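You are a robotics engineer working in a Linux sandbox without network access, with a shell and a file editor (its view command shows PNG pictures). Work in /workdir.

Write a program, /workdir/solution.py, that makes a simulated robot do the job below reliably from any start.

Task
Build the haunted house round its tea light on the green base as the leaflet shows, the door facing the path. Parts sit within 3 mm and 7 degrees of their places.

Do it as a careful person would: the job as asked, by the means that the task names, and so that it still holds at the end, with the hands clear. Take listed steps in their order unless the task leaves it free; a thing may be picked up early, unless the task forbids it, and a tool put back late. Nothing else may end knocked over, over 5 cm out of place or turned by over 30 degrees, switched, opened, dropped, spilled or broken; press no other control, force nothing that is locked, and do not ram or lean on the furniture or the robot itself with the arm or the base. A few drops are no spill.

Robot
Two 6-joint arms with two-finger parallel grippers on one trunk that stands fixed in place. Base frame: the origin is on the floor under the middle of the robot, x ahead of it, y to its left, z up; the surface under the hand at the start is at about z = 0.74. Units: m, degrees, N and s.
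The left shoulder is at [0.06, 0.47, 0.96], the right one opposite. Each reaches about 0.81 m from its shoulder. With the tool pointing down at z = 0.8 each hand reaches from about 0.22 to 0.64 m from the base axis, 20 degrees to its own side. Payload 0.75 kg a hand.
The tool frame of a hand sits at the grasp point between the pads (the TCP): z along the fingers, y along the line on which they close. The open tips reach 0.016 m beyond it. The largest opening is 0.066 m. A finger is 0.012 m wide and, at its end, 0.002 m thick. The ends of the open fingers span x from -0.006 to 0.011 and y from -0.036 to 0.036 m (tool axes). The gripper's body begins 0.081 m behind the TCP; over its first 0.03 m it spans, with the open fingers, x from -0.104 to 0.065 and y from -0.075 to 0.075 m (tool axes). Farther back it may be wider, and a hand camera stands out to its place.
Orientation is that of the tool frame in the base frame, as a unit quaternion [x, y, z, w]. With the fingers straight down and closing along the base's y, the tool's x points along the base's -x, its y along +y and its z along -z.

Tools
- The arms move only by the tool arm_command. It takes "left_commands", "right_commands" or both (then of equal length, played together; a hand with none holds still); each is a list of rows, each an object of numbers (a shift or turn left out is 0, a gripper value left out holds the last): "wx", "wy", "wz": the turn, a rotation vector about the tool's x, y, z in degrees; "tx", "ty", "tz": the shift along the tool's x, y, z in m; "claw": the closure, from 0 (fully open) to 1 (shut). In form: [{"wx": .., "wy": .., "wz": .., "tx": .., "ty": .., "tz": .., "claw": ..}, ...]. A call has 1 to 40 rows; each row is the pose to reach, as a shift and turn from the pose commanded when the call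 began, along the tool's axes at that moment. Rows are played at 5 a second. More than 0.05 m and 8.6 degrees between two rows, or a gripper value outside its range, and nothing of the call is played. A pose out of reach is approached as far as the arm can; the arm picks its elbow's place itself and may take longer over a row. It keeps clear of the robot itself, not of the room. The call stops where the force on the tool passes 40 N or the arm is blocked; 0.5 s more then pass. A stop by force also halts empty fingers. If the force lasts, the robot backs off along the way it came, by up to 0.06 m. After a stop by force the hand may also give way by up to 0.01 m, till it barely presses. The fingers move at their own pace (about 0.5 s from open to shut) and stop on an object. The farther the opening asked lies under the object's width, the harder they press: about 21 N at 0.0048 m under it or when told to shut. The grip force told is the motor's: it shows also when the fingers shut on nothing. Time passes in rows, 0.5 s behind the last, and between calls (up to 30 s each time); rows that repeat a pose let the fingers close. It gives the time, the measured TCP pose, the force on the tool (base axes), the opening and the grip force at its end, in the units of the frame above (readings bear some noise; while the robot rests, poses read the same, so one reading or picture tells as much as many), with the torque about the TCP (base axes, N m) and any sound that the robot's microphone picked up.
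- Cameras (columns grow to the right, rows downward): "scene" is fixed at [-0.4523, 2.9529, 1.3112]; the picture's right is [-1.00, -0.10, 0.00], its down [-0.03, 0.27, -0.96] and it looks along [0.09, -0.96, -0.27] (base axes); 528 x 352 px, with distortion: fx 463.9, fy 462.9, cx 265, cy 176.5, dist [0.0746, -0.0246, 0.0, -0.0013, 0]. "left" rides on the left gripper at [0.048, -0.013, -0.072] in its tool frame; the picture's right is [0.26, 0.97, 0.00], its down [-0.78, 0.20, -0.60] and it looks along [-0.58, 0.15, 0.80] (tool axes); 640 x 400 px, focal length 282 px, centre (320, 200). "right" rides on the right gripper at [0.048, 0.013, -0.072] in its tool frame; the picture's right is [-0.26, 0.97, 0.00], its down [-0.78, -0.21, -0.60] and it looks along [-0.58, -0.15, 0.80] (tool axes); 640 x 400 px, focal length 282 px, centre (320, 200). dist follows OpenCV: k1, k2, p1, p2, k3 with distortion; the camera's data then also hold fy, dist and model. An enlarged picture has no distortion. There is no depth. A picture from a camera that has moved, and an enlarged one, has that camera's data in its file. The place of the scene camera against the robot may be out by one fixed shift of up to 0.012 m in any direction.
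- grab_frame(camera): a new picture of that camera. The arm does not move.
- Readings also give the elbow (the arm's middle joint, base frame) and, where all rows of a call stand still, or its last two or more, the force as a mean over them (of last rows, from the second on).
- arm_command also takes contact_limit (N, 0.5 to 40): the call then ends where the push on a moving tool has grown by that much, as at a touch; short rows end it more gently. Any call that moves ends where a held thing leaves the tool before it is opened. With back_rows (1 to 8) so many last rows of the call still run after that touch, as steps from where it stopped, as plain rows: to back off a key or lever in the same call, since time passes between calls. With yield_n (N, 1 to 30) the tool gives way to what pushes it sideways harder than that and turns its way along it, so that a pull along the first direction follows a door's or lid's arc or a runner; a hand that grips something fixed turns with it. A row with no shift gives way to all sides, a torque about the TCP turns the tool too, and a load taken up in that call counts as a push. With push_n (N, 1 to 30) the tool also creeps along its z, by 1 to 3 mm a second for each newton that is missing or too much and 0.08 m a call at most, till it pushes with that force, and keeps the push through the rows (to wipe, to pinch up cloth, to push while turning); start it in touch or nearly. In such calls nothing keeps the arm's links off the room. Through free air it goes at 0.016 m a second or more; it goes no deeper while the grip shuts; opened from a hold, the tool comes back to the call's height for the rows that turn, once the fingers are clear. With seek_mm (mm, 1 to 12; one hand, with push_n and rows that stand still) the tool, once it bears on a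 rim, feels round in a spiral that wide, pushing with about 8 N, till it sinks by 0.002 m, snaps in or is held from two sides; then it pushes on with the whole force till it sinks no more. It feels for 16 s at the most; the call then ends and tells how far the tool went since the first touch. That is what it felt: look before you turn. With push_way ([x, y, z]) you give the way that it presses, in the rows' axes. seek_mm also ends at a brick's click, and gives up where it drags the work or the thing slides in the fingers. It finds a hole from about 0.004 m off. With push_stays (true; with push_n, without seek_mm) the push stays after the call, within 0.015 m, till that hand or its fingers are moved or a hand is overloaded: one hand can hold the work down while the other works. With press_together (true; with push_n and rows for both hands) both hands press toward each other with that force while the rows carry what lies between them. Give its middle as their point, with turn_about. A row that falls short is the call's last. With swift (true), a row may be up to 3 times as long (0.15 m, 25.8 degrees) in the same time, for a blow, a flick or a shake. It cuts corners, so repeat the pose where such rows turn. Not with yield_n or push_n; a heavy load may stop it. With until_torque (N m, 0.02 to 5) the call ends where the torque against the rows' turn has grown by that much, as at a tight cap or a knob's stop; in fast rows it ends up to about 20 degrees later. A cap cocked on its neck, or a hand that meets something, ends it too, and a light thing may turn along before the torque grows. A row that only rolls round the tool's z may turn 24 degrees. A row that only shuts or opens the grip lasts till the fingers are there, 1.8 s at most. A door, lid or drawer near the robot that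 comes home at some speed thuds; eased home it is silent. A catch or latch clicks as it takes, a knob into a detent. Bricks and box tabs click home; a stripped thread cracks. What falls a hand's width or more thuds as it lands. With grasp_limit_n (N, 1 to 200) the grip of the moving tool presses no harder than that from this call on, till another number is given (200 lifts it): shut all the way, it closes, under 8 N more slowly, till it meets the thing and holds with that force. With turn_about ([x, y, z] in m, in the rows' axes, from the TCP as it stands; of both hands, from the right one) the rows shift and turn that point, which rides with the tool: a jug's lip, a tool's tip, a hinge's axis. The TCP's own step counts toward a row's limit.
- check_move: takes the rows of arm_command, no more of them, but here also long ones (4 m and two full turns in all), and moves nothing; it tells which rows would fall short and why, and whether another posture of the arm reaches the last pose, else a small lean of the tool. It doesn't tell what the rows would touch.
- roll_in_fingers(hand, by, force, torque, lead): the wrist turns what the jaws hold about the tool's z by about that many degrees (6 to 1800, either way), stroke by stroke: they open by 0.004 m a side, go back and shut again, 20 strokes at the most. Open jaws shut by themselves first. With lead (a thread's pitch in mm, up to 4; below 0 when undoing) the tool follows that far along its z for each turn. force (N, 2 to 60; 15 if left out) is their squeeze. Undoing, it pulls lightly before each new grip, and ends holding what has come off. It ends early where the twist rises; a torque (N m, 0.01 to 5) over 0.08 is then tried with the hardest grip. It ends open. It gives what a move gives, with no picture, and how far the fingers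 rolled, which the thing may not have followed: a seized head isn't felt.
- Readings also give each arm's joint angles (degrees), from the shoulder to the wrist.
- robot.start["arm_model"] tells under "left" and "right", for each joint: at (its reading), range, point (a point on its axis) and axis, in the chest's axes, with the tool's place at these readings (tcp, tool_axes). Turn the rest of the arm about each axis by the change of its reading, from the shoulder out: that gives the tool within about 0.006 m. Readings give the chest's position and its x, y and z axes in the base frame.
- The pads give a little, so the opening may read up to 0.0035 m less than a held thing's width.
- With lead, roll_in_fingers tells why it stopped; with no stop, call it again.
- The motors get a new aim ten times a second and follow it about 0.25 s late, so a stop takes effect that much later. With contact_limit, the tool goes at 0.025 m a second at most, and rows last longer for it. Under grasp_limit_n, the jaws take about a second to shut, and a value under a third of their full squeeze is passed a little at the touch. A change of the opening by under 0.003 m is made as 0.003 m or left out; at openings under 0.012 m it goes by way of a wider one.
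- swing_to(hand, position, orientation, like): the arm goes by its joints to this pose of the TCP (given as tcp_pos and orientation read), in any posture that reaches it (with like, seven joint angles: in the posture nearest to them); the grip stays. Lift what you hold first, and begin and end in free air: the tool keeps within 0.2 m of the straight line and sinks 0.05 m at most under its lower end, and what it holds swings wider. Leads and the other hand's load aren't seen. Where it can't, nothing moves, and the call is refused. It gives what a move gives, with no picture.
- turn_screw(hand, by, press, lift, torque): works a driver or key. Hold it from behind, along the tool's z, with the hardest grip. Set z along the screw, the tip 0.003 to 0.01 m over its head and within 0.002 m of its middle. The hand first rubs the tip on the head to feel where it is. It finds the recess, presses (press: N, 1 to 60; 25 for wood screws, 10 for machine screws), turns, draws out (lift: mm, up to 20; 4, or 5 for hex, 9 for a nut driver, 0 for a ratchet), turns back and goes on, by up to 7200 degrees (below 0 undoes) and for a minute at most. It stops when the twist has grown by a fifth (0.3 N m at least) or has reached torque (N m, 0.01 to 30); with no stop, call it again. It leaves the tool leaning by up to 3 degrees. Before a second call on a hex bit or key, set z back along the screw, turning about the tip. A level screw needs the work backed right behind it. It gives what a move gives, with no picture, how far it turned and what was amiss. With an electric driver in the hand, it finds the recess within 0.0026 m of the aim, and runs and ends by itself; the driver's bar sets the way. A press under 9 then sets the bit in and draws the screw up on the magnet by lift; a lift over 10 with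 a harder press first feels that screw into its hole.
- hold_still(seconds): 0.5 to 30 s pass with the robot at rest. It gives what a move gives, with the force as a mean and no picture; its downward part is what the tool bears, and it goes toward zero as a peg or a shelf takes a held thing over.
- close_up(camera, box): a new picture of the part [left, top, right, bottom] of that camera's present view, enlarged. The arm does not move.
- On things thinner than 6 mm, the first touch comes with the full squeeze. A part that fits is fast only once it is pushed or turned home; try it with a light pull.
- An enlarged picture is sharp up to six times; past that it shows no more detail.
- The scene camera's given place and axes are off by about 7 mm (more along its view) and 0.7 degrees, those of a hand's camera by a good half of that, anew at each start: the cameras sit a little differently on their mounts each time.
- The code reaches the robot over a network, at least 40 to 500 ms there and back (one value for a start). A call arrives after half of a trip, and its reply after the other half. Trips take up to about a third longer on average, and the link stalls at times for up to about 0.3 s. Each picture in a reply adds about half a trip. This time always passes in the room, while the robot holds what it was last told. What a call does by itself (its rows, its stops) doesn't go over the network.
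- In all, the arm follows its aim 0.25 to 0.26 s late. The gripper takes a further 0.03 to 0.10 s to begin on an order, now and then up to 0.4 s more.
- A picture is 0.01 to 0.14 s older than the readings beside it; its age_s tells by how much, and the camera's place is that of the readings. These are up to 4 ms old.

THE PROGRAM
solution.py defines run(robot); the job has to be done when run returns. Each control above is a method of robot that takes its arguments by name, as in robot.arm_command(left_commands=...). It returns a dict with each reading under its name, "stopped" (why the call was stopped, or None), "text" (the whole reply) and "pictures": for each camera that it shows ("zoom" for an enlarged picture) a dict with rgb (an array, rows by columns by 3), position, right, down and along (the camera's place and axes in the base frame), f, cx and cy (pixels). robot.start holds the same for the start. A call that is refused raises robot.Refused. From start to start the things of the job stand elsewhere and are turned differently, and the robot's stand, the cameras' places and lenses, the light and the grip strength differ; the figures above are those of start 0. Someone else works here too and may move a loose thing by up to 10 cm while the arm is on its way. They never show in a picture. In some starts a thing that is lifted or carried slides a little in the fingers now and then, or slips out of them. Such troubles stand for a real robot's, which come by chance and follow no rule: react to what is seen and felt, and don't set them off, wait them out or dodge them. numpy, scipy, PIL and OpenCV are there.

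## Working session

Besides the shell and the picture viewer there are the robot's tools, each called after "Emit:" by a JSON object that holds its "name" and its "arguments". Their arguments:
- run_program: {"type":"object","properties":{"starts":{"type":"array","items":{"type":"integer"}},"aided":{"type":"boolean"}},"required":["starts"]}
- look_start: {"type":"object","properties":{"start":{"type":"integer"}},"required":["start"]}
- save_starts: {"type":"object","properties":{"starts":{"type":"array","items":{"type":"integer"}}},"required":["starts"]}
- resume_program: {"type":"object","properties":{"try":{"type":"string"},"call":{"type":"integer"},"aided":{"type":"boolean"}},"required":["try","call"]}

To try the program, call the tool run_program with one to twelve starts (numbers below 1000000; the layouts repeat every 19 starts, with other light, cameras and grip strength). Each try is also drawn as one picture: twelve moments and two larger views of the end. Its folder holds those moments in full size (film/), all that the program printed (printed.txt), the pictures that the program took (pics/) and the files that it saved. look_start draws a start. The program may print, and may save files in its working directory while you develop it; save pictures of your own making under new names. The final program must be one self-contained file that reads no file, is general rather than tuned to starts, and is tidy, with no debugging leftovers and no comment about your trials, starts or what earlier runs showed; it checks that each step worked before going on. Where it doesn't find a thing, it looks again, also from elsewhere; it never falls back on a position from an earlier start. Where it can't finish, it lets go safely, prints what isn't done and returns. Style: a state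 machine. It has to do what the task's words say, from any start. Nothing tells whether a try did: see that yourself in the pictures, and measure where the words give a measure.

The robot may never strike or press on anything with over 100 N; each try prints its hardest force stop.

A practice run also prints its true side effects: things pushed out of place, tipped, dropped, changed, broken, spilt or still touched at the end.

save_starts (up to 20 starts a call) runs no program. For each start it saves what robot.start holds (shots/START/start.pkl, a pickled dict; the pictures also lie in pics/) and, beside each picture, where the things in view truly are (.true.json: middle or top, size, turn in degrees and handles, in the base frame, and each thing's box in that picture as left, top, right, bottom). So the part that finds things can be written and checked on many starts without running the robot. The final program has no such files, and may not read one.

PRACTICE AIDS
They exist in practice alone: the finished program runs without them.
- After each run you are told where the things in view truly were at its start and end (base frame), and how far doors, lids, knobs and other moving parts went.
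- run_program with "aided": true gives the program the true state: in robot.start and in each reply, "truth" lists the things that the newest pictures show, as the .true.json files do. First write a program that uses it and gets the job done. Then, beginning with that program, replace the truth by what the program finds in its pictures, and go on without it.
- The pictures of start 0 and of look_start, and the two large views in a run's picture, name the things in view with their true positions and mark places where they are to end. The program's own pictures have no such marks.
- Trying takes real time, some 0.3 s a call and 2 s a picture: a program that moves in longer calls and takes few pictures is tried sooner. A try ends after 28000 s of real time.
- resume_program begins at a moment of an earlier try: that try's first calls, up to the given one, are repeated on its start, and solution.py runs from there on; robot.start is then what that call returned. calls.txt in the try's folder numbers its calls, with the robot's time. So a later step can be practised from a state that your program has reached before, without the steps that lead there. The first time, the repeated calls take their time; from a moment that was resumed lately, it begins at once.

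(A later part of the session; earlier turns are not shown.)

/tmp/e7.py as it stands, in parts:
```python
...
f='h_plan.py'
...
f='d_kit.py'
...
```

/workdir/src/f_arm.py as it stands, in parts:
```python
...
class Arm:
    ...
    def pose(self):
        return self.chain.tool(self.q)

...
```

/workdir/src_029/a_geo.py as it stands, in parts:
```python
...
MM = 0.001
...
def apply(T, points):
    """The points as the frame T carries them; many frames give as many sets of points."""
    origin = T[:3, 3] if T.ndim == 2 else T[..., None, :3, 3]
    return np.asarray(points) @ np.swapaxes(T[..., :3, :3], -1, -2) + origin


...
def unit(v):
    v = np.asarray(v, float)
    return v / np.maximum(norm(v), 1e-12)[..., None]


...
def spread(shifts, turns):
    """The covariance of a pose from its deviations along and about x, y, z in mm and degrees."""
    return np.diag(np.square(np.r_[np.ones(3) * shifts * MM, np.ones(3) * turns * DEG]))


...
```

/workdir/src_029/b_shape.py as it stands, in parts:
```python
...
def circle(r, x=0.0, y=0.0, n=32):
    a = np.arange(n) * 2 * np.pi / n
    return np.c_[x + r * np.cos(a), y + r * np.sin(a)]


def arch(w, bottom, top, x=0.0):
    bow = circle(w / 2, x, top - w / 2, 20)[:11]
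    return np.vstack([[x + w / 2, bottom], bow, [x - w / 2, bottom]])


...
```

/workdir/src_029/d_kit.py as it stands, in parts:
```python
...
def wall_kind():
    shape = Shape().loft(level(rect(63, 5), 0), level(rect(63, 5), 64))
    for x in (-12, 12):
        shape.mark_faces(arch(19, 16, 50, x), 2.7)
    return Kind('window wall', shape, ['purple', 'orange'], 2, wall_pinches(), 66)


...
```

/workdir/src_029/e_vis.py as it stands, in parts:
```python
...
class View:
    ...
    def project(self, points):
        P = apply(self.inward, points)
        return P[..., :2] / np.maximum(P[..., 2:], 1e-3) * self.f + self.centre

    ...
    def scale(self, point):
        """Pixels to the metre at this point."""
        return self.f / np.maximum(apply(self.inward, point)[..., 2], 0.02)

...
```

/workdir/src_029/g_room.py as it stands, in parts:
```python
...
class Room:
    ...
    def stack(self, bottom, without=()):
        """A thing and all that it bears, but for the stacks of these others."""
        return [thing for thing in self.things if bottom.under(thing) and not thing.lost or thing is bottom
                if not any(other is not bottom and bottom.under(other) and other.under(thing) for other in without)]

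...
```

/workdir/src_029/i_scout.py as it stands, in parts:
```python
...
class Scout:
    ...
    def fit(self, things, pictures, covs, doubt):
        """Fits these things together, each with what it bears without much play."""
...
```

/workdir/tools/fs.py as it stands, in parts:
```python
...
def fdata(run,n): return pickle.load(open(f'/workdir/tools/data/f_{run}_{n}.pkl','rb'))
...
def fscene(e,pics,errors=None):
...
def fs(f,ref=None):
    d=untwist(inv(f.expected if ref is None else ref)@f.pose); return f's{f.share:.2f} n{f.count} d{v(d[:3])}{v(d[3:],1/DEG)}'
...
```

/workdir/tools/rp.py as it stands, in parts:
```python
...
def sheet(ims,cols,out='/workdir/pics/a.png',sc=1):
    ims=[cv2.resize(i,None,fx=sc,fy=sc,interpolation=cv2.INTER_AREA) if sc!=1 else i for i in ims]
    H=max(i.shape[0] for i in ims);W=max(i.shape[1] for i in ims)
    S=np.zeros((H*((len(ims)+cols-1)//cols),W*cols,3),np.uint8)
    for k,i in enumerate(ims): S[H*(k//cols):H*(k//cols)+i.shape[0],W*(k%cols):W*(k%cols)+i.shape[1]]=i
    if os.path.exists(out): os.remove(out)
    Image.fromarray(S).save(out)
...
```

View /workdir/pics/a.png

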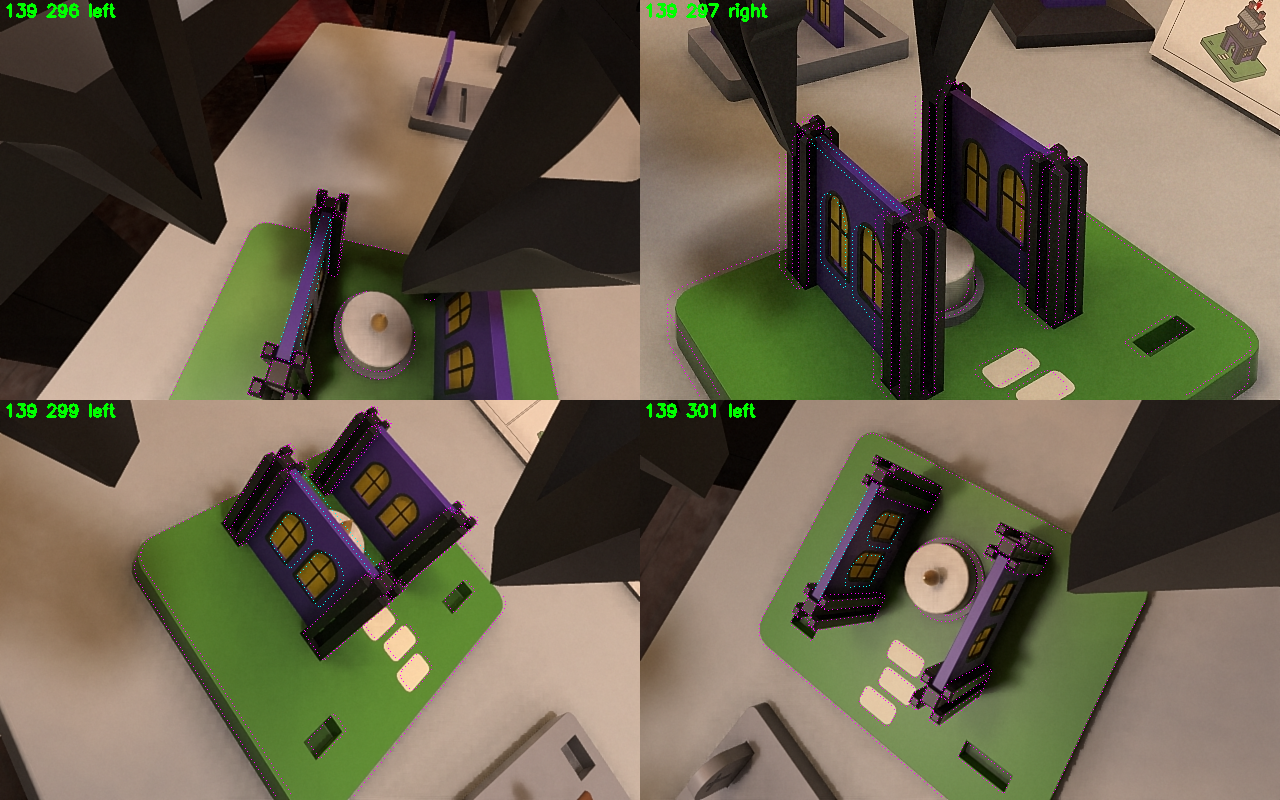

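```bash
cd /workdir/tools; export OMP_NUM_THREADS=1; grep -n "def arch" -A7 ../src/d_kit.py; grep -n "def mark_faces" -A10 ../src/b_shape.py; cat > t46.py <<'EOF'
from fs import *
ims=[]
for run,n,call,k in ((28,117,261,1),(28,119,None,1)):
    E,pics,cal=fdata(run,n)
    c=[]
    for e in E:
        if e['caller']=='sight' and e['things'][e['which'][0]][0]=='window wall':
            b,things,P=fscene(e,pics); p=P[1]; t=things[0]; c.append((abs(unit(p.eye-t.pose[:3,3])@t.pose[:3,1])*p.scale(t.pose[:3,3]),e['call'],e))
    e=max(c,key=lambda x:x[0])[2]; b,things,P=fscene(e,pics); F=b.scout.fit(things,P,e['covs'],e['doubt']); f=b.scout.fit(things[:1],P[1:],[spread(3,2)],3*MM)[0]; p=P[1]; print(fs(f),e['call'])
    s=np.sign((p.eye-f.pose[:3,3])@f.pose[:3,1]); X,Z=np.meshgrid(np.arange(-35,35,0.1),np.arange(68,-4,-0.1)); pts=np.stack([X,np.full_like(X,s*2.7),Z],-1)*MM
    uv=p.project(apply(f.pose,pts.reshape(-1,3))).reshape(*X.shape,2); im=cv2.remap(p.rgb,uv.astype(np.float32),None,cv2.INTER_CUBIC); im=np.clip(im*1.8,0,255).astype(np.uint8)
    for x in range(-30,31,5): cv2.line(im,(int((x+35)*10),0),(int((x+35)*10),12),(0,255,0)); cv2.putText(im,str(x),(int((x+35)*10)-8,26),0,0.4,(0,255,0))
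    for z in range(0,66,5): cv2.line(im,(0,int((68-z)*10)),(12,int((68-z)*10)),(0,255,0)); cv2.putText(im,str(z),(14,int((68-z)*10)+4),0,0.4,(0,255,0))
    for x0 in (-12,12):
        for a in (arch(19,16,50,x0),arch(15,18,48,x0)):
            for x,z in a: cv2.circle(im,(int((x+35)*10),int((68-z)*10)),2,(255,0,255),-1)
    ims.append(im)
sheet(ims,2)
EOF
python t46.py
```

```text
106:    def mark_faces(self, outline, y, turn=0.0, closed=True):
107-        """The same outline on the front and on the back."""
108-        for k in (-1, 1):
109-            self.mark(upright(outline, k * y) @ rz(turn).T, k * rz(turn)[:, 1], closed)
110-        return self
111-
112-    def join(self, other, pose):
113-        """Takes in another shape that stands at this pose."""
114-        edges = other.edges @ pose[:3, :3].T
115-        edges[:, :2] += pose[:3, 3]
116-        self.edges, self.marked = np.r_[self.edges, edges], np.r_[self.marked, other.marked]
s0.94 n166 d[-1.0 0.3 0.7][-0.2 -0.2 0.5] 456
s0.97 n169 d[-1.0 0.4 -0.2][-0.2 -0.4 0.3] 290
```

View /workdir/pics/a.png

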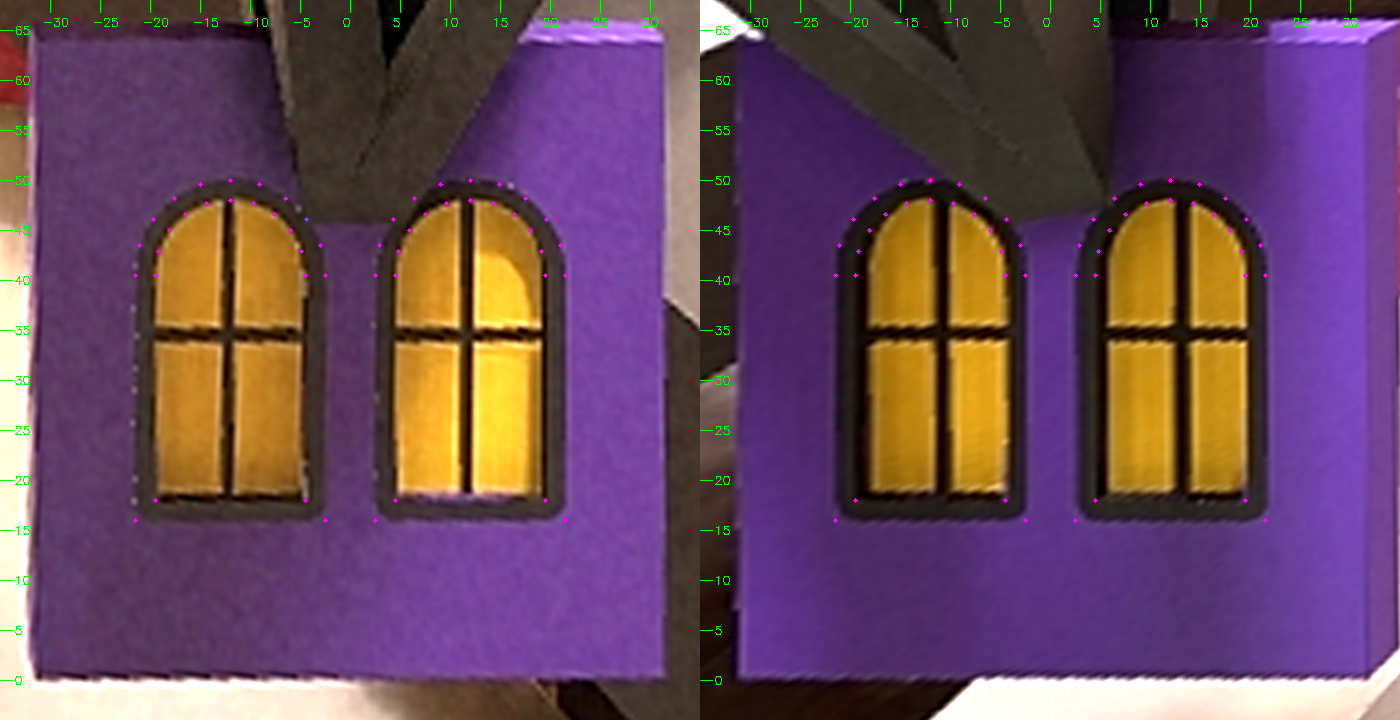

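```bash
cd /workdir; ls; wc -l src/*.py; cat src/build.sh; cat /tmp/ed.py
```

```text
__pycache__
dev
pics
runs
shots
solution.py
src
src_024
src_025
src_026
src_027
src_028
src_029
start0
tools
   131 src/a_geo.py
   146 src/b_shape.py
   150 src/c_body.py
   228 src/d_kit.py
   370 src/e_vis.py
   274 src/f_arm.py
   190 src/g_room.py
   531 src/h_plan.py
   276 src/i_scout.py
   348 src/j_build.py
    27 src/x_noise.py
    37 src/x_survey.py
   105 src/z_record.py
  2813 total
#!/bin/bash
# build.sh [dev]  -> ../solution.py
cd /workdir/src; (cat a_geo.py; for f in b_shape.py c_body.py d_kit.py e_vis.py f_arm.py g_room.py h_plan.py i_scout.py j_build.py ${1:+z_record.py}; do echo; echo; sed '0,/^#---/d' $f; done) > ../solution.py
def sub(f,a,b):
    s=open(f).read(); assert s.count(a)==1,(f,a,s.count(a)); open(f,'w').write(s.replace(a,b))
def between(f,a,b,new):
    s=open(f).read(); assert s.count(a)==1,(f,a,s.count(a)); i=s.index(a); j=s.index(b,i) if b else len(s); open(f,'w').write(s[:i]+new+s[j:])
```

```bash
cd /workdir; cat src/d_kit.py
```

```text
from c_body import *
#---
# ---------------------------------------------------------------- the kit

def spot(x=0.0, y=0.0, z=0.0, turn=0.0):
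    """A frame given in mm and degrees about z."""
    return frame(rz(turn * DEG), np.array([x, y, z]) * MM)


def pinch(width, x=0.0, y=0.0, z=0.0, turn=0.0, cost=0.0, most=180, roll=0.0):
    """A place to hold a thing: the pads meet there along y, turned about z and rolled about x,
    and the hand may come in up to `most` degrees from straight above."""
    frames = [spot(x, y, z, turn) @ frame(rx(roll * DEG) @ ry(a * DEG) @ DOWN @ rz(flip)) @ shift(-PAD)
              for a in range(-most, most + 1, 10) for flip in (0, np.pi)]
    return [(T, width * MM, cost) for T in frames]


def resting_poses(shape, turns):
    """The ways in which the shape lies on a table, over the origin: upright first, and if it is
    round, on its rim as well."""
    centre, downs = shape.filling(shape.radius / 12).mean(0), [-UP] + [np.eye(3)[0]] * (len(turns) > 4)
    for plane in ConvexHull(shape.corners).equations:
        down, depth = plane[:3], -plane[:3] @ centre - plane[3]
        flat = (shape.corners - centre) @ laid(down).T
        support = cv2.convexHull(flat[flat[:, 2] < 0.4 * MM - depth, :2].astype(np.float32))
        if (cv2.pointPolygonTest(support, (0, 0), True) > 0.09 * depth + 0.5 * MM
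                and (turns[:, :3, :3] @ down @ np.transpose(downs)).max() < np.cos(12 * DEG)):
            downs.append(down)
    return [grounded(shape, laid(down)) for down in downs]


def grounded(shape, R):
    """The pose in which the shape, turned by R, stands over the origin and just reaches down to it."""
    pose = frame(R) @ shift(-shape.middle)
    return raised(pose, -apply(pose, shape.corners)[:, 2].min())


def laid(down):
    """A rotation that turns this direction down."""
    return ry(np.arccos(np.clip(-down[2], -1, 1))) @ rz(-np.arctan2(down[1], down[0]) * (abs(down[2]) < 0.999))


class Kind:
    """What all things of one kind share. Each stands on the origin of its frame, front to -y."""

    def __init__(self, name, shape, colours, turns=1, pinches=(), entry=10):
        self.name, self.shape, self.colours = name, shape, colours
        self.turns = frame(rz(np.arange(turns) * 2 * np.pi / turns))     # leave it the same
        self.entry = entry * MM                 # how far it goes into its seat
        grips = sum(pinches, [])
        self.grips, self.widths, self.costs = (np.array([g[k] for g in grips]) for k in range(3))
        self.rests = resting_poses(shape, self.turns) if grips else [np.eye(4)]
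        inner = shape.filling(max(10 * MM, shape.radius / 20))
        outer = np.unique(np.r_[shape.corners, shape.edges[:, :2].mean(1)].round(3), axis=0)
        outer = outer[np.unique(np.floor(outer / (5 * MM)), axis=0, return_index=True)[1]]
        self.balls = np.r_[np.c_[inner, np.full(len(inner), 4 * MM)], np.c_[outer, np.full(len(outer), MM)]]


def peg(w, d, top):
    return [level(rect(w - 2.2, d - 2.2), 0), level(rect(w, d), 2.5), level(rect(w, d), top)]


def plate(w, d, r):
    return Shape().loft(level(rect(w, d, r=r), 0), level(rect(w, d, r=r), 14))


def base_kind():
    shape = plate(190, 150, 12)
    for x, y in grid((-36, 36), (-16, 56)):
        shape.mark(level(rect(17, 17, x, y), 14))
    shape.mark(level(circle(22.5, 0, 20), 18)).mark(level(circle(19.3, 0, 20), 18))
    shape.lump(level(circle(22.5, 0, 20, 16), 13), level(circle(22.5, 0, 20, 16), 18))
    for x, y in ((0, -30), (3, -45), (-2, -60)):
        shape.mark(level(rect(22, 11, x, y, 3), 14.4))
    shape.mark(level(rect(19, 9, -66, -50), 14)).mark(level(rect(27, 9, 62, -50), 14))
    webs = [(55, 0, y, 90, 0) for y in (-16, 56)] + [(55, x, 20, 0, 0) for x in (-36, 36)]
    webs += [(50.5, x, y, 90, 0.2) for x, y in grid((-69.75, 69.75), (-16, 56))]
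    webs += [(10.5, x, 69.75, 0, 0.25) for x in (-36, 36)] + [(20.5, x, -64.75, 0, 0.4) for x in (-66, 62)]
    kind = Kind('base', shape, ['green'], 1, [pinch(w, x, y, 8, turn, cost, 40) for w, x, y, turn, cost in webs])
    kind.grips, kind.rests = above(kind.grips @ shift(-6 * MM * UP), 8.5 * MM), kind.rests[:1]
    return kind


def leaflet_kind():
    sheet = Shape().loft(upright(rect(420, 297, 0, 148.5), 0), upright(rect(420, 297, 0, 148.5), 1))
    prints = [[(-194.5, 214.5), (-163.5, 239), (-107, 217), (-135, 191)], rect(88, 67.5, 150, 43, 5)]
    for outline in prints + [rect(400, 259.5, 0, 136), rect(200, 259.5, 0, 136), rect(400, 87, 0, 136.5)]:
        sheet.mark(upright(np.array(outline), 0), np.array([0.0, -1, 0]))
    return Kind('leaflet', Shape().join(sheet, frame(rx(-28.5 * DEG), (0, 0, 5 * MM))), ['green', 'cream'])


def post_rack_kind():
    shape = plate(170, 150, 5)
    for x in (10, 55):
        shape.mark(level(rect(13, 13, x, -58), 14))
    return Kind('post holder', shape, ['grey'])


def light_kind():
    shape = Shape()
    shape.loft(*[level(circle(r), z) for r, z in ((17.5, 0), (18.5, 1), (18.5, 16), (17.5, 17))], marked=False)
    flame = ((2.3, 17), (4.3, 22.3), (3.7, 27.9), (0.6, 36))
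    shape.loft(*[level(circle(r, n=12), z) for r, z in flame], marked=False)
    pinches = [pinch(37, z=15.5, turn=a, most=60) for a in range(0, 180, 30)]
    pinches += [pinch(37, z=10, turn=a, cost=0.5) for a in (0, 90)]
    return Kind('tea light', shape, ['cream', 'orange'], 12, pinches, 4)


def post_kind():
    shape = Shape().loft(*peg(16, 16, 10), ends=(True, False))
    for w, x, y in [(8, 0, 0)] + [(5.1, x, y) for x, y in grid((-5.45, 5.45), (-5.45, 5.45))]:
        rings = [level(rect(w - less, w - less, x, y), z) for less, z in ((0, 10), (0, 74.1), (2.4, 76))]
        shape.loft(*rings, ends=(False, True))
    pinches = [pinch(16, z=z, turn=a, cost=cost) for a in (0, 90) for z, cost in ((62, 0), (68, 0.05), (45, 0.2), (25, 0.4), (6, 0.5))]
    return Kind('post', shape, ['dark'], 4, pinches)


def wall_pinches():
    faces = [pinch(5, z=55), pinch(5, z=60, cost=0.1)] + [pinch(5, x, 0, z, cost=0.5) for x, z in grid((-22, 22), (9, 55))]
    edges = [pinch(63, z=z, turn=90, cost=1) for z in (14, 32, 50)]
    return faces + edges + [pinch(64, x, 0, 32, cost=1.5, roll=90) for x in (-20, 20)]


def wall_kind():
    shape = Shape().loft(level(rect(63, 5), 0), level(rect(63, 5), 64))
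    for x in (-12, 12):
        shape.mark_faces(arch(19, 16, 50, x), 2.7)
    return Kind('window wall', shape, ['purple', 'orange'], 2, wall_pinches(), 66)


def door_kind():
    doorway = arch(24, 0, 42.2)
    shape = Shape().cutout(np.vstack([doorway, [[-31.5, 0], [-31.5, 64], [31.5, 64], [31.5, 0]]]), 5)
    shape.mark_faces(arch(28, 0, 44.2), 2.7, closed=False)
    jambs = [pinch(19.5, 21.75, 0, z, 90, 0.6) for z in (10, 24)] + [pinch(22, z=53, cost=0.8, roll=90)]
    return Kind('door wall', shape, ['purple', 'orange'], 2, wall_pinches() + jambs, 66)


def storey_kind():
    skirt, box = rect(100, 100), rect(58, 44)
    shape = Shape().loft(level(skirt, 0), level(skirt, 9), level(box, 19), convex=False)
    shape.lump(level(skirt, 6), level(skirt, 9), level(box, 19))
    for turn in np.radians([0, 90, 180, 270]):
        shape.lump(*[level(rect(100, 5.2, 0, 47.4), z) @ rz(turn) for z in (0, 6)])
    shape.loft(level(box, 19), level(box, 53.7), level(rect(55, 41), 56), ends=(False, True))
    for x in (-16, 0, 16):
        shape.mark_faces(arch(9, 26, 44, x), 22.2)
    shape.mark_faces(arch(9, 26, 44), 29.2, 90 * DEG).mark(level(rect(89.5, 89.5), 0), -UP)
    pinches = [pinch(44, z=44), pinch(58, z=44, turn=90, cost=0.25)]
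    pinches += [pinch(5.2, 0, 47.4, -3.4, cost=1), pinch(5.2, 47.4, 0, -3.4, 90, 1)]
    return Kind('upper storey', shape, ['purple', 'dark', 'orange'], 2, pinches, 6)


def roof_kind():
    eaves, ridge = rect(78, 56), rect(78, 20)
    shape = Shape().loft(level(eaves, 0), level(eaves, 9), level(ridge, 26))
    shape.loft(level(ridge, 26), level(ridge, 36), ends=(False, True))
    for w, d, x in ((13, 13, -26), (15, 9, 0), (13, 13, 26)):
        shape.mark(level(rect(w, d, x), 36))
    shape.mark(level(rect(59, 45), 0), -UP)
    pinches = [pinch(20, z=34), pinch(56, z=11, cost=0.3), pinch(36, 33, 0, 18, cost=0.6, roll=90)]
    pinches += [pinch(20, 26, 0, 34, cost=0.6), pinch(56, 26, 0, 6, cost=0.6)]
    return Kind('roof', shape, ['dark', 'grey'], 2, pinches, 6)


def chimney_kind():
    shape = Shape().loft(*peg(12, 12, 22), ends=(True, False))
    cap = ((13.6, 0.35, 22), (15, 0.7, 22.7), (15, 0.7, 31.3), (13.6, 0.35, 32))
    shape.loft(*[level(rect(w, w, r=r, n=2), z) for w, r, z in cap], marked=False).mark(level(rect(9, 9), 32.1))
    pinches = [pinch(15, z=27, turn=a) for a in (0, 90)] + [pinch(12, z=7, turn=a, cost=0.3) for a in (0, 90)]
    pinches += [pinch(32, z=16, turn=a, cost=0.5, most=30, roll=90) for a in range(0, 360, 90)]
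    return Kind('chimney', shape, ['red'], 4, pinches)


def bat_kind():
    wing = [(4.5, 11), (4.5, 42), (5, 44), (9, 42.6), (13, 48.4), (19, 47.4), (21, 53.4), (26, 58.2),
            (13, 62), (4.9, 54.3), (4.5, 62), (0, 57.3)]
    shape = Shape().loft(*peg(14, 8, 11)).cutout(mirrored(wing), 8)
    for x in (-2.2, 2.2):
        shape.mark_faces(circle(1.3, x, 53.4, 8), 4.2)
    pinches = [pinch(8, z=50), pinch(8, z=12, cost=0.4), pinch(8, -15, 0, 54, cost=0.5), pinch(8, 15, 0, 54, cost=0.5)]
    pinches += [pinch(width, z=z, turn=90, cost=0.4) for width, z in ((9, 32), (9, 21), (14, 6))]
    return Kind('bat', shape, ['dark'], 1, pinches)


def tree_kind():
    outline = [(9, 11), (4.5, 37), (15.8, 46.6), (15.8, 48.4), (21.8, 57.9), (21.4, 59.7), (18.7, 59.6),
               (12.6, 50), (2.9, 42.7), (5.3, 66), (4.8, 67.8), (1.5, 67.9), (0.8, 65.5), (-1.8, 42.4),
               (-10.1, 50.6), (-11.3, 63.7), (-14.4, 63.4), (-14, 52.5), (-22.2, 54.2), (-22.4, 51.4),
               (-16.4, 49.2), (-4.5, 37), (-9, 11)]
    shape = Shape().loft(*peg(18, 8, 11), ends=(True, False)).cutout(np.array(outline), 8)
    pinches = [pinch(8, z=40), pinch(8, 2, 0, 56, cost=0.1), pinch(8, -14, 0, 54, cost=0.2),
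               pinch(8, 15, 0, 52, cost=0.3), pinch(8, z=12, cost=0.4)]
    pinches += [pinch(11.5, z=30, turn=90, cost=0.6), pinch(18, z=6, turn=90, cost=0.4)]
    return Kind('tree', shape, ['brown'], 1, pinches)


def stone_kind():
    shape = Shape().loft(*peg(26, 8, 3), ends=(True, False)).cutout(arch(26, 2.5, 44), 8)
    cross = [(1.3, 19.6), (1.3, 31.6), (6.5, 31.6), (6.5, 34.4), (1.3, 34.4), (1.3, 38.5)]
    shape.mark_faces(mirrored(cross), 4.1)
    pinches = [pinch(8, z=35), pinch(8, z=40, cost=0.1), pinch(26, z=31, turn=90, cost=0.2)]
    pinches += [pinch(8, z=8, cost=0.4), pinch(26, z=9, turn=90, cost=0.4), pinch(44, z=22, cost=0.8, roll=90)]
    return Kind('gravestone', shape, ['grey'], 1, pinches)


DECK = Kind('deck of the robot', Shape().lump(*[level(rect(440, 1240, -40), z) for z in (775, 834)]), [])
BASE, LEAFLET = base_kind(), leaflet_kind()
POST_RACK, WALL_RACK = post_rack_kind(), Kind('wall holder', plate(82, 130, 5), ['grey'])
LIGHT, POST, WALL, DOOR = light_kind(), post_kind(), wall_kind(), door_kind()
STOREY, ROOF, CHIMNEY = storey_kind(), roof_kind(), chimney_kind()
BAT, TREE, STONE = bat_kind(), tree_kind(), stone_kind()

PLATES = BASE, POST_RACK, WALL_RACK
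RACKED = {POST_RACK: [(POST, spot(x, 58, 4)) for x in (-66, -22, 22, 66)]
          + [(TREE, spot(-45, 0, 4)), (BAT, spot(40, 0, 4)), (STONE, spot(-55, -58, 4))],
          WALL_RACK: [(DOOR, spot(0, -48, 4))] + [(WALL, spot(0, y, 4)) for y in (-16, 16, 48)]}

# The leaflet's steps: each part, what it rests on, and where.
STEPS = [[(LIGHT, BASE, spot(0, 20, 14))],
         [(POST, BASE, spot(x, y, 4)) for x, y in grid((-36, 36), (-16, 56))],
         [(WALL, BASE, spot(x, y, 14, a)) for x, y, a in ((-36, 20, 90), (0, 56, 0), (36, 20, 90))],
         [(DOOR, BASE, spot(0, -16, 14))],
         [(STOREY, BASE, spot(0, 20, 74))],
         [(ROOF, STOREY, spot(0, 0, 50))],
         [(CHIMNEY, ROOF, spot(x, 0, 26)) for x in (-26, 26)],
         [(BAT, ROOF, spot(0, 0, 26))],
         [(TREE, BASE, spot(-66, -50, 4)), (STONE, BASE, spot(62, -50, 4))]]
```

```bash
cd /workdir; cat src/j_build.py
```

```text
from i_scout import *
#---
# ---------------------------------------------------------------- the job

class Builder:
    """The state machine: each state does one step, checks it, and returns the next state."""

    PATIENCE = 16                               # setbacks, or moves, borne before the next part sits
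    NUDGES = np.array([(0, 0), (0, 0), (0, 0), (1, 0), (-1, 0), (0, 1), (0, -1), (0, 0),
                       (1.4, 1.4), (-1.4, -1.4), (1.4, -1.4), (-1.4, 1.4)]) * 0.9 * MM

    def __init__(self, robot):
        self.refused, self.calibration = robot.Refused, Calibration()
        self.room = Room([Arm(robot, side, self.calibration) for side in SIDES])
        self.planner = Planner(self.room)
        self.scout = Scout(self.room, self.planner)
        self.pictures = []                      # wide ones, not yet searched
        self.chores, self.ready = [], False     # the moves that make the site ready, and whether it is
        self.misleading = []                    # the eye points from which a part was aimed in vain
        self.move, self.attempts, self.setbacks = Move(), 0, 0
        self.unsure = self.ending = False       # whether the house is to be looked over; whether the work ends

    def run(self):
        state = self.survey
        while state:
            try:
                state = state()
            except (Trouble, self.refused) as trouble:
                if state in (self.approach, self.grasp, self.offer, self.take_over):
                    self.planner.shun(self.move)
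                state = self.setback(trouble, self.recover)

    def setback(self, reason, state):
        print(f'Setback: {reason}')
        self.setbacks, self.unsure = self.setbacks + 1, True
        if self.setbacks > self.PATIENCE + 3:
            return self.let_go if self.room.holder() and self.setbacks <= self.PATIENCE + 6 else self.report
        return self.give_up if self.setbacks > self.PATIENCE and not self.ending else state

    # ---- getting to know the table

    def survey(self):
        """Takes wide pictures of the whole table."""
        self.calibration.forget()
        self.pictures = []
        for thing in self.room.things:
            thing.lost = thing.parent is None
        for arm in self.room.arms:
            arm.swing(aside(arm))
        for arm in self.room.arms:
            for posture in overviews(arm)[::-1]:
                arm.travel([posture])
                self.pictures.append(self.scout.look(arm))
        return self.find_base

    def find_base(self):
        base = self.room.base
        for pictures in self.scout.sweep(self.pictures):
            fits = [self.scout.match(picture, base, at, BASE.rests, 0.06, (20, 4, 20, 4)) for picture in pictures
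                    for at in picture.hints(BASE.shape, BASE.colours, self.room.cells)]
            fit = max(fits, key=lambda fit: fit.worth, default=None)
            if fit and fit.worth > 4:
                base.put(levelled(fit.pose))
                return self.calibrate
        return self.give_up

    def calibrate(self):
        """Finds the arms' errors from views of the base."""
        for picture in self.pictures:
            self.scout.study(self.calibration, picture)
        if not all(self.scout.calibrate(self.calibration, arm) for arm in self.room.arms):
            return self.setback('the views of the base disagree', self.survey)
        for picture in self.pictures:
            chain = self.calibration.chains[picture.side]
            picture.put(chain.tool(picture.q), chain.mount)
        return self.search

    def search(self):
        """Looks for all that is lost."""
        room, scout, lost = self.room, self.scout, [thing for thing in self.room.things if thing.lost]
        known = [thing for thing in lost if thing.place is not None]
        rounds = scout.sweep(self.pictures, [thing.pose[:3, 3] for thing in known])
        self.pictures, self.chores, scout.refuted = [], [], []
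        for thing in known:
            scout.try_seats(thing)
        while any(thing.lost for thing in lost):
            pictures = next(rounds, None)
            if pictures is None:
                return self.give_up
            for thing in lost:
                if thing.lost:
                    scout.seek(thing, pictures)
            room.chart(pictures)
        return self.choose

    # ---- moving a thing

    def choose(self):
        """Decides what to move next."""
        room, planner = self.room, self.planner
        if any(thing.lost for thing in room.things):
            return self.search
        if room.holder():
            return self.carry
        if self.unsure or not room.steps_left():
            return self.inspect
        fresh = not (self.ready or self.chores)
        if fresh:
            self.chores = planner.arrangement()
        self.move = self.chores[0] if self.chores else planner.next_move(room.steps_left()[0])
        self.ready = bool(self.move) and not self.chores
        if not self.move and not fresh:
            return self.choose
        self.attempts += 1
        return self.approach if self.move and self.attempts <= self.PATIENCE else self.give_up

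    def approach(self):
        """Brings the hand over the thing and looks whether that is still where it was."""
        move, planner = self.move, self.planner
        arm, root, before = move.arm, move.thing.root, move.pick
        planner.go(arm, planner.hover(move))
        planner.watch(move)
        if not self.scout.recheck(root, arm):
            return self.setback(f'the {root.kind.name} is not where it was', self.search)
        moved = untwist(inv(before) @ move.pick)
        if norm(moved[:3]) > 6 * MM or norm(moved[3:]) > 8 * DEG:
            self.chores = []
            return self.setback(f'the {root.kind.name} has moved', self.choose)
        return self.grasp

    def grasp(self):
        move = self.move
        arm, thing = move.arm, move.thing
        arm.grip(move.opening)
        depth = apply(thing.pose, thing.shape.corners)[:, 2].max() - apply(move.pick, fingertips(0.0))[:, 2].min()
        start = drawn(move.pick, np.clip(depth + 4 * MM, 16 * MM, 30 * MM))
        self.planner.go(arm, arm.chain.joints(start))
        arm.home_in(PAD, apply(start, PAD), (move.opening - move.width) / 4)
        if self.pinch(move):
            return self.drag if thing is self.room.base else self.carry
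        if arm.width < 1.5 * MM and self.setbacks > 1:
            thing.lose()
        arm.grip(move.opening)
        raise Trouble(f'the {thing.kind.name} was not gripped well')

    def pinch(self, move):
        """Closes the hand on the thing and tells whether it holds. The pads centre it and line it up."""
        arm, pad = move.arm, move.pick @ shift(PAD)
        arm.home_in(PAD, pad[:3, 3], min(MM, (move.opening - move.width) / 6))
        if norm(apply(arm.pose, PAD) - pad[:3, 3]) < 4 * MM:
            arm.grip(0)
            if max(move.width - 4 * MM, 1.5 * MM) < arm.width < move.width * np.abs(move.turn[0]).sum() + 2.5 * MM:
                slip = untwist(inv(arm.pose @ shift(PAD)) @ pad) * [1, 0, 1, 0, 1, 0]
                move.thing.put(arm.pose @ shift(PAD) @ twist(slip) @ inv(move.grip @ shift(PAD)), arm)
                arm.load, arm.doubt = move.thing, 0.0
        return bool(arm.load)

    def drag(self):
        """Slides the base over the table."""
        move = self.move
        move.arm.travel(move.arm.chain.joints(move.way[1:] @ inv(move.thing.place)), 0.009)
        move.arm.relax()
        return self.release

    def carry(self):
        """Brings the held part over its seat, or else over one that this hold allows."""
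        planner, arm = self.planner, self.room.holder()
        seats = [seat for seat in self.room.steps_left()[0] if seat.kind is arm.load.kind and not self.ending]
        meant = [self.move.seat] if self.move.seat and not self.ending else []
        move = planner.onward(arm, meant) or planner.onward(arm, seats)
        if not move and seats:
            self.move = planner.handing_over(arm, seats) or self.move
            if self.move.arm is not arm:
                return self.offer
        move = move or planner.onward(arm, planner.stops(arm.load))
        if not move:
            return self.setback(f'there is no place for the {arm.load.kind.name}', self.let_go)
        move.thing.place, move.turn, self.move = move.thing.place @ move.turn, np.eye(4), move
        planner.go(arm, arm.chain.joints(raised(move.seat.pose @ move.grip, move.seat.entry + 0.03)))
        planner.watch(move, self.misleading[-2:])
        return self.aim

    def offer(self):
        """Holds the part out to the other hand, which comes up and looks at it."""
        move, giver = self.move, self.room.holder()
        self.planner.go(giver, move.offer)
        move.arm.grip(move.opening)
        self.planner.go(move.arm, move.arm.chain.joints(backed(move.pick)))
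        if not all(self.scout.sight(giver, None)):
            raise Trouble(f'the {move.thing.kind.name} is not seen in the hand')
        apart = untwist(inv(backed(move.pick)) @ move.arm.pose)
        if norm(apart[:3]) > 0.015 or norm(apart[3:]) > 12 * DEG:
            return self.setback(f'the {move.thing.kind.name} has turned in the hand', self.carry)
        return self.take_over

    def take_over(self):
        """The other hand grips the part, and the first lets go and draws back."""
        move, giver = self.move, self.room.holder()
        try:
            move.arm.glide(move.pick)
            if not self.pinch(move):
                raise Trouble(f'the {move.thing.kind.name} was not taken over')
        finally:
            empty = giver if move.arm.load else move.arm
            empty.load = None
            empty.grip(min(giver.opening + self.planner.LOOSE, WIDEST) if empty is giver else move.opening)
            empty.glide(backed(empty.pose))
        giver.grip(WIDEST)
        self.attempts += 1
        return self.carry if self.attempts <= self.PATIENCE else self.give_up

    def aim(self):
        """Measures the part against its seat."""
        move, used = self.move, []
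        for _ in range(3):
            part_seen, seat_seen = self.scout.sight(move.arm, move.seat.support)
            if part_seen and seat_seen:
                return self.insert if self.planner.onward(move.arm, [move.seat]) else self.carry
            used.append(self.room.other(move.arm).view().eye)
            self.planner.watch(move, used)
        if seat_seen:
            self.planner.shun(move)
            return self.setback(f'the {move.thing.kind.name} is not seen in the hand', self.let_go)
        move.seat.support.root.lose()
        return self.setback(f'the {move.seat.support.kind.name} is not where it was', self.search)

    def insert(self):
        """Lowers the part into its seat and feels whether it goes all the way."""
        arm, thing, seat = self.move.arm, self.move.thing, self.move.seat
        tip, goal = thing.place[:3, 3], seat.pose[:3, 3] + np.r_[self.NUDGES[self.setbacks % len(self.NUDGES)], 0]
        arm.travel(arm.chain.joints(raised(seat.pose @ inv(thing.place), seat.entry + np.array([24, 14]) * MM)), 0.008)
        left, most = arm.lower(tip, goal, seat.entry), np.clip(seat.entry - 4 * MM, 2 * MM, 7 * MM)
        slotted = seat.support and seat.support.kind in PLATES and seat.entry < 12 * MM
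        felt = slotted and self.misleading and most <= left < seat.entry + 2 * MM
        if felt:
            arm.feel()
        if felt or 3 * MM < left < most:
            self.scout.sight(arm, seat.support)
            left = (thing.pose - seat.pose)[2, 3]
        if felt and left < most:
            arm.home_in(apply(thing.place, thing.shape.middle), apply(seat.pose, thing.shape.middle), MM)
        if left < most:
            return self.release
        self.planner.rise(arm, 0.02)
        self.misleading.append(self.room.other(arm).view().eye)
        return self.setback(f'the {thing.kind.name} did not go in', self.carry)

    def release(self):
        move = self.move
        arm, thing = move.arm, move.thing
        if thing is self.room.base:
            thing.put(levelled(thing.pose))
        else:
            thing.settle(move.seat)
        arm.load = None
        arm.grip(move.opening)
        self.planner.withdraw(arm)
        arm.grip(WIDEST)
        if self.chores and thing is self.chores[0].thing:
            self.chores.pop(0)
            self.ready = not self.chores
        return self.give_up if self.ending else self.check

    def check(self):
        """Looks whether the thing has stayed where it was put."""
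        scout, arm, thing = self.scout, self.move.arm, self.move.thing
        if not thing.parent:
            scout.recheck(thing, arm)
            return self.choose
        points = np.r_[thing.points(), thing.parent.points()]
        pictures = [scout.look(arm), scout.look(self.room.other(arm), points, 0.012)]
        if not scout.verify(thing, pictures):
            return self.setback(f'the {thing.kind.name} does not sit well', self.choose)
        if thing not in self.room.spare(thing.kind):
            self.setbacks, self.attempts, self.misleading, self.planner.shunned = 0, 0, [], []
            self.unsure |= thing.kind is DOOR
        return self.choose

    # ---- the end, and trouble

    def inspect(self):
        """Looks from two sides whether the parts that can be seen still sit in the house."""
        room, scout = self.room, self.scout
        house, pictures = room.stack(room.base), []
        hidden = [BASE, LIGHT] + [POST, WALL, DOOR] * (not room.spare(STOREY))
        parts = [part for part in house if part.kind not in hidden]
        if parts:
            points = np.vstack([thing.points(8) for thing in house])
            for _ in range(2):
                pictures.append(scout.close_look(points, house, [picture.eye for picture in pictures]))
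            found = scout.gauge(parts, pictures)
            if not any(seen for seen, _, _ in found) and not scout.refit(room.base, pictures[0]):
                room.base.lose()
                return self.setback('the base is not where it was', self.search)
            for part, (seen, _, sits) in zip(parts, found):
                if not (seen and sits) and not scout.verify(part, [scout.close_look(part.points(), [part])]):
                    laden = len(room.stack(part)) > 1
                    return self.setback(f'the {part.kind.name} has shifted', self.give_up if laden else self.choose)
        self.unsure = False
        return self.choose if room.steps_left() else self.park

    def recover(self):
        """Frees the arms after a move that went wrong."""
        for arm in self.room.arms:
            if arm.load and (arm.load is self.room.base or not arm.holds()):
                arm.load.lose()
                arm.load, opening = None, arm.opening + self.planner.TIGHT
                arm.grip(min(opening, WIDEST))
            self.planner.rise(arm, 0.02)
            if not arm.load:
                arm.grip(WIDEST)
        self.chores = []
        if self.ending:
            return self.give_up
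        return self.choose if self.calibration.views else self.survey

    def give_up(self):
        """Sets down what a hand still holds."""
        self.ending = True
        return self.carry if self.room.holder() else self.park

    def let_go(self):
        """Sets a part that can't be placed by sight down by feel, on open table if there is a way to it."""
        arm = self.room.holder()
        thing, arm.doubt = arm.load, arm.load.shape.radius
        with contextlib.suppress(Trouble):
            self.planner.go(arm, self.planner.over_clearing(arm))
        pad = apply(arm.pose, PAD)
        arm.lower(PAD, np.r_[pad[:2], TABLE + 9 * MM], pad[2] - TABLE - 0.025)
        thing.lose()
        arm.load = None
        arm.grip(WIDEST)
        self.planner.rise(arm, 0.02)
        return self.park if self.ending else self.search

    def park(self):
        self.ending = True
        for arm in self.room.arms:
            self.planner.go(arm, aside(arm))
        return self.report

    def report(self):
        missing = [seat.kind.name for step in self.room.steps_left() for seat in step]
        print('Not done: ' + ', '.join(missing) + '.' if missing else 'The house is built.')


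def run(robot):
    Builder(robot).run()
```

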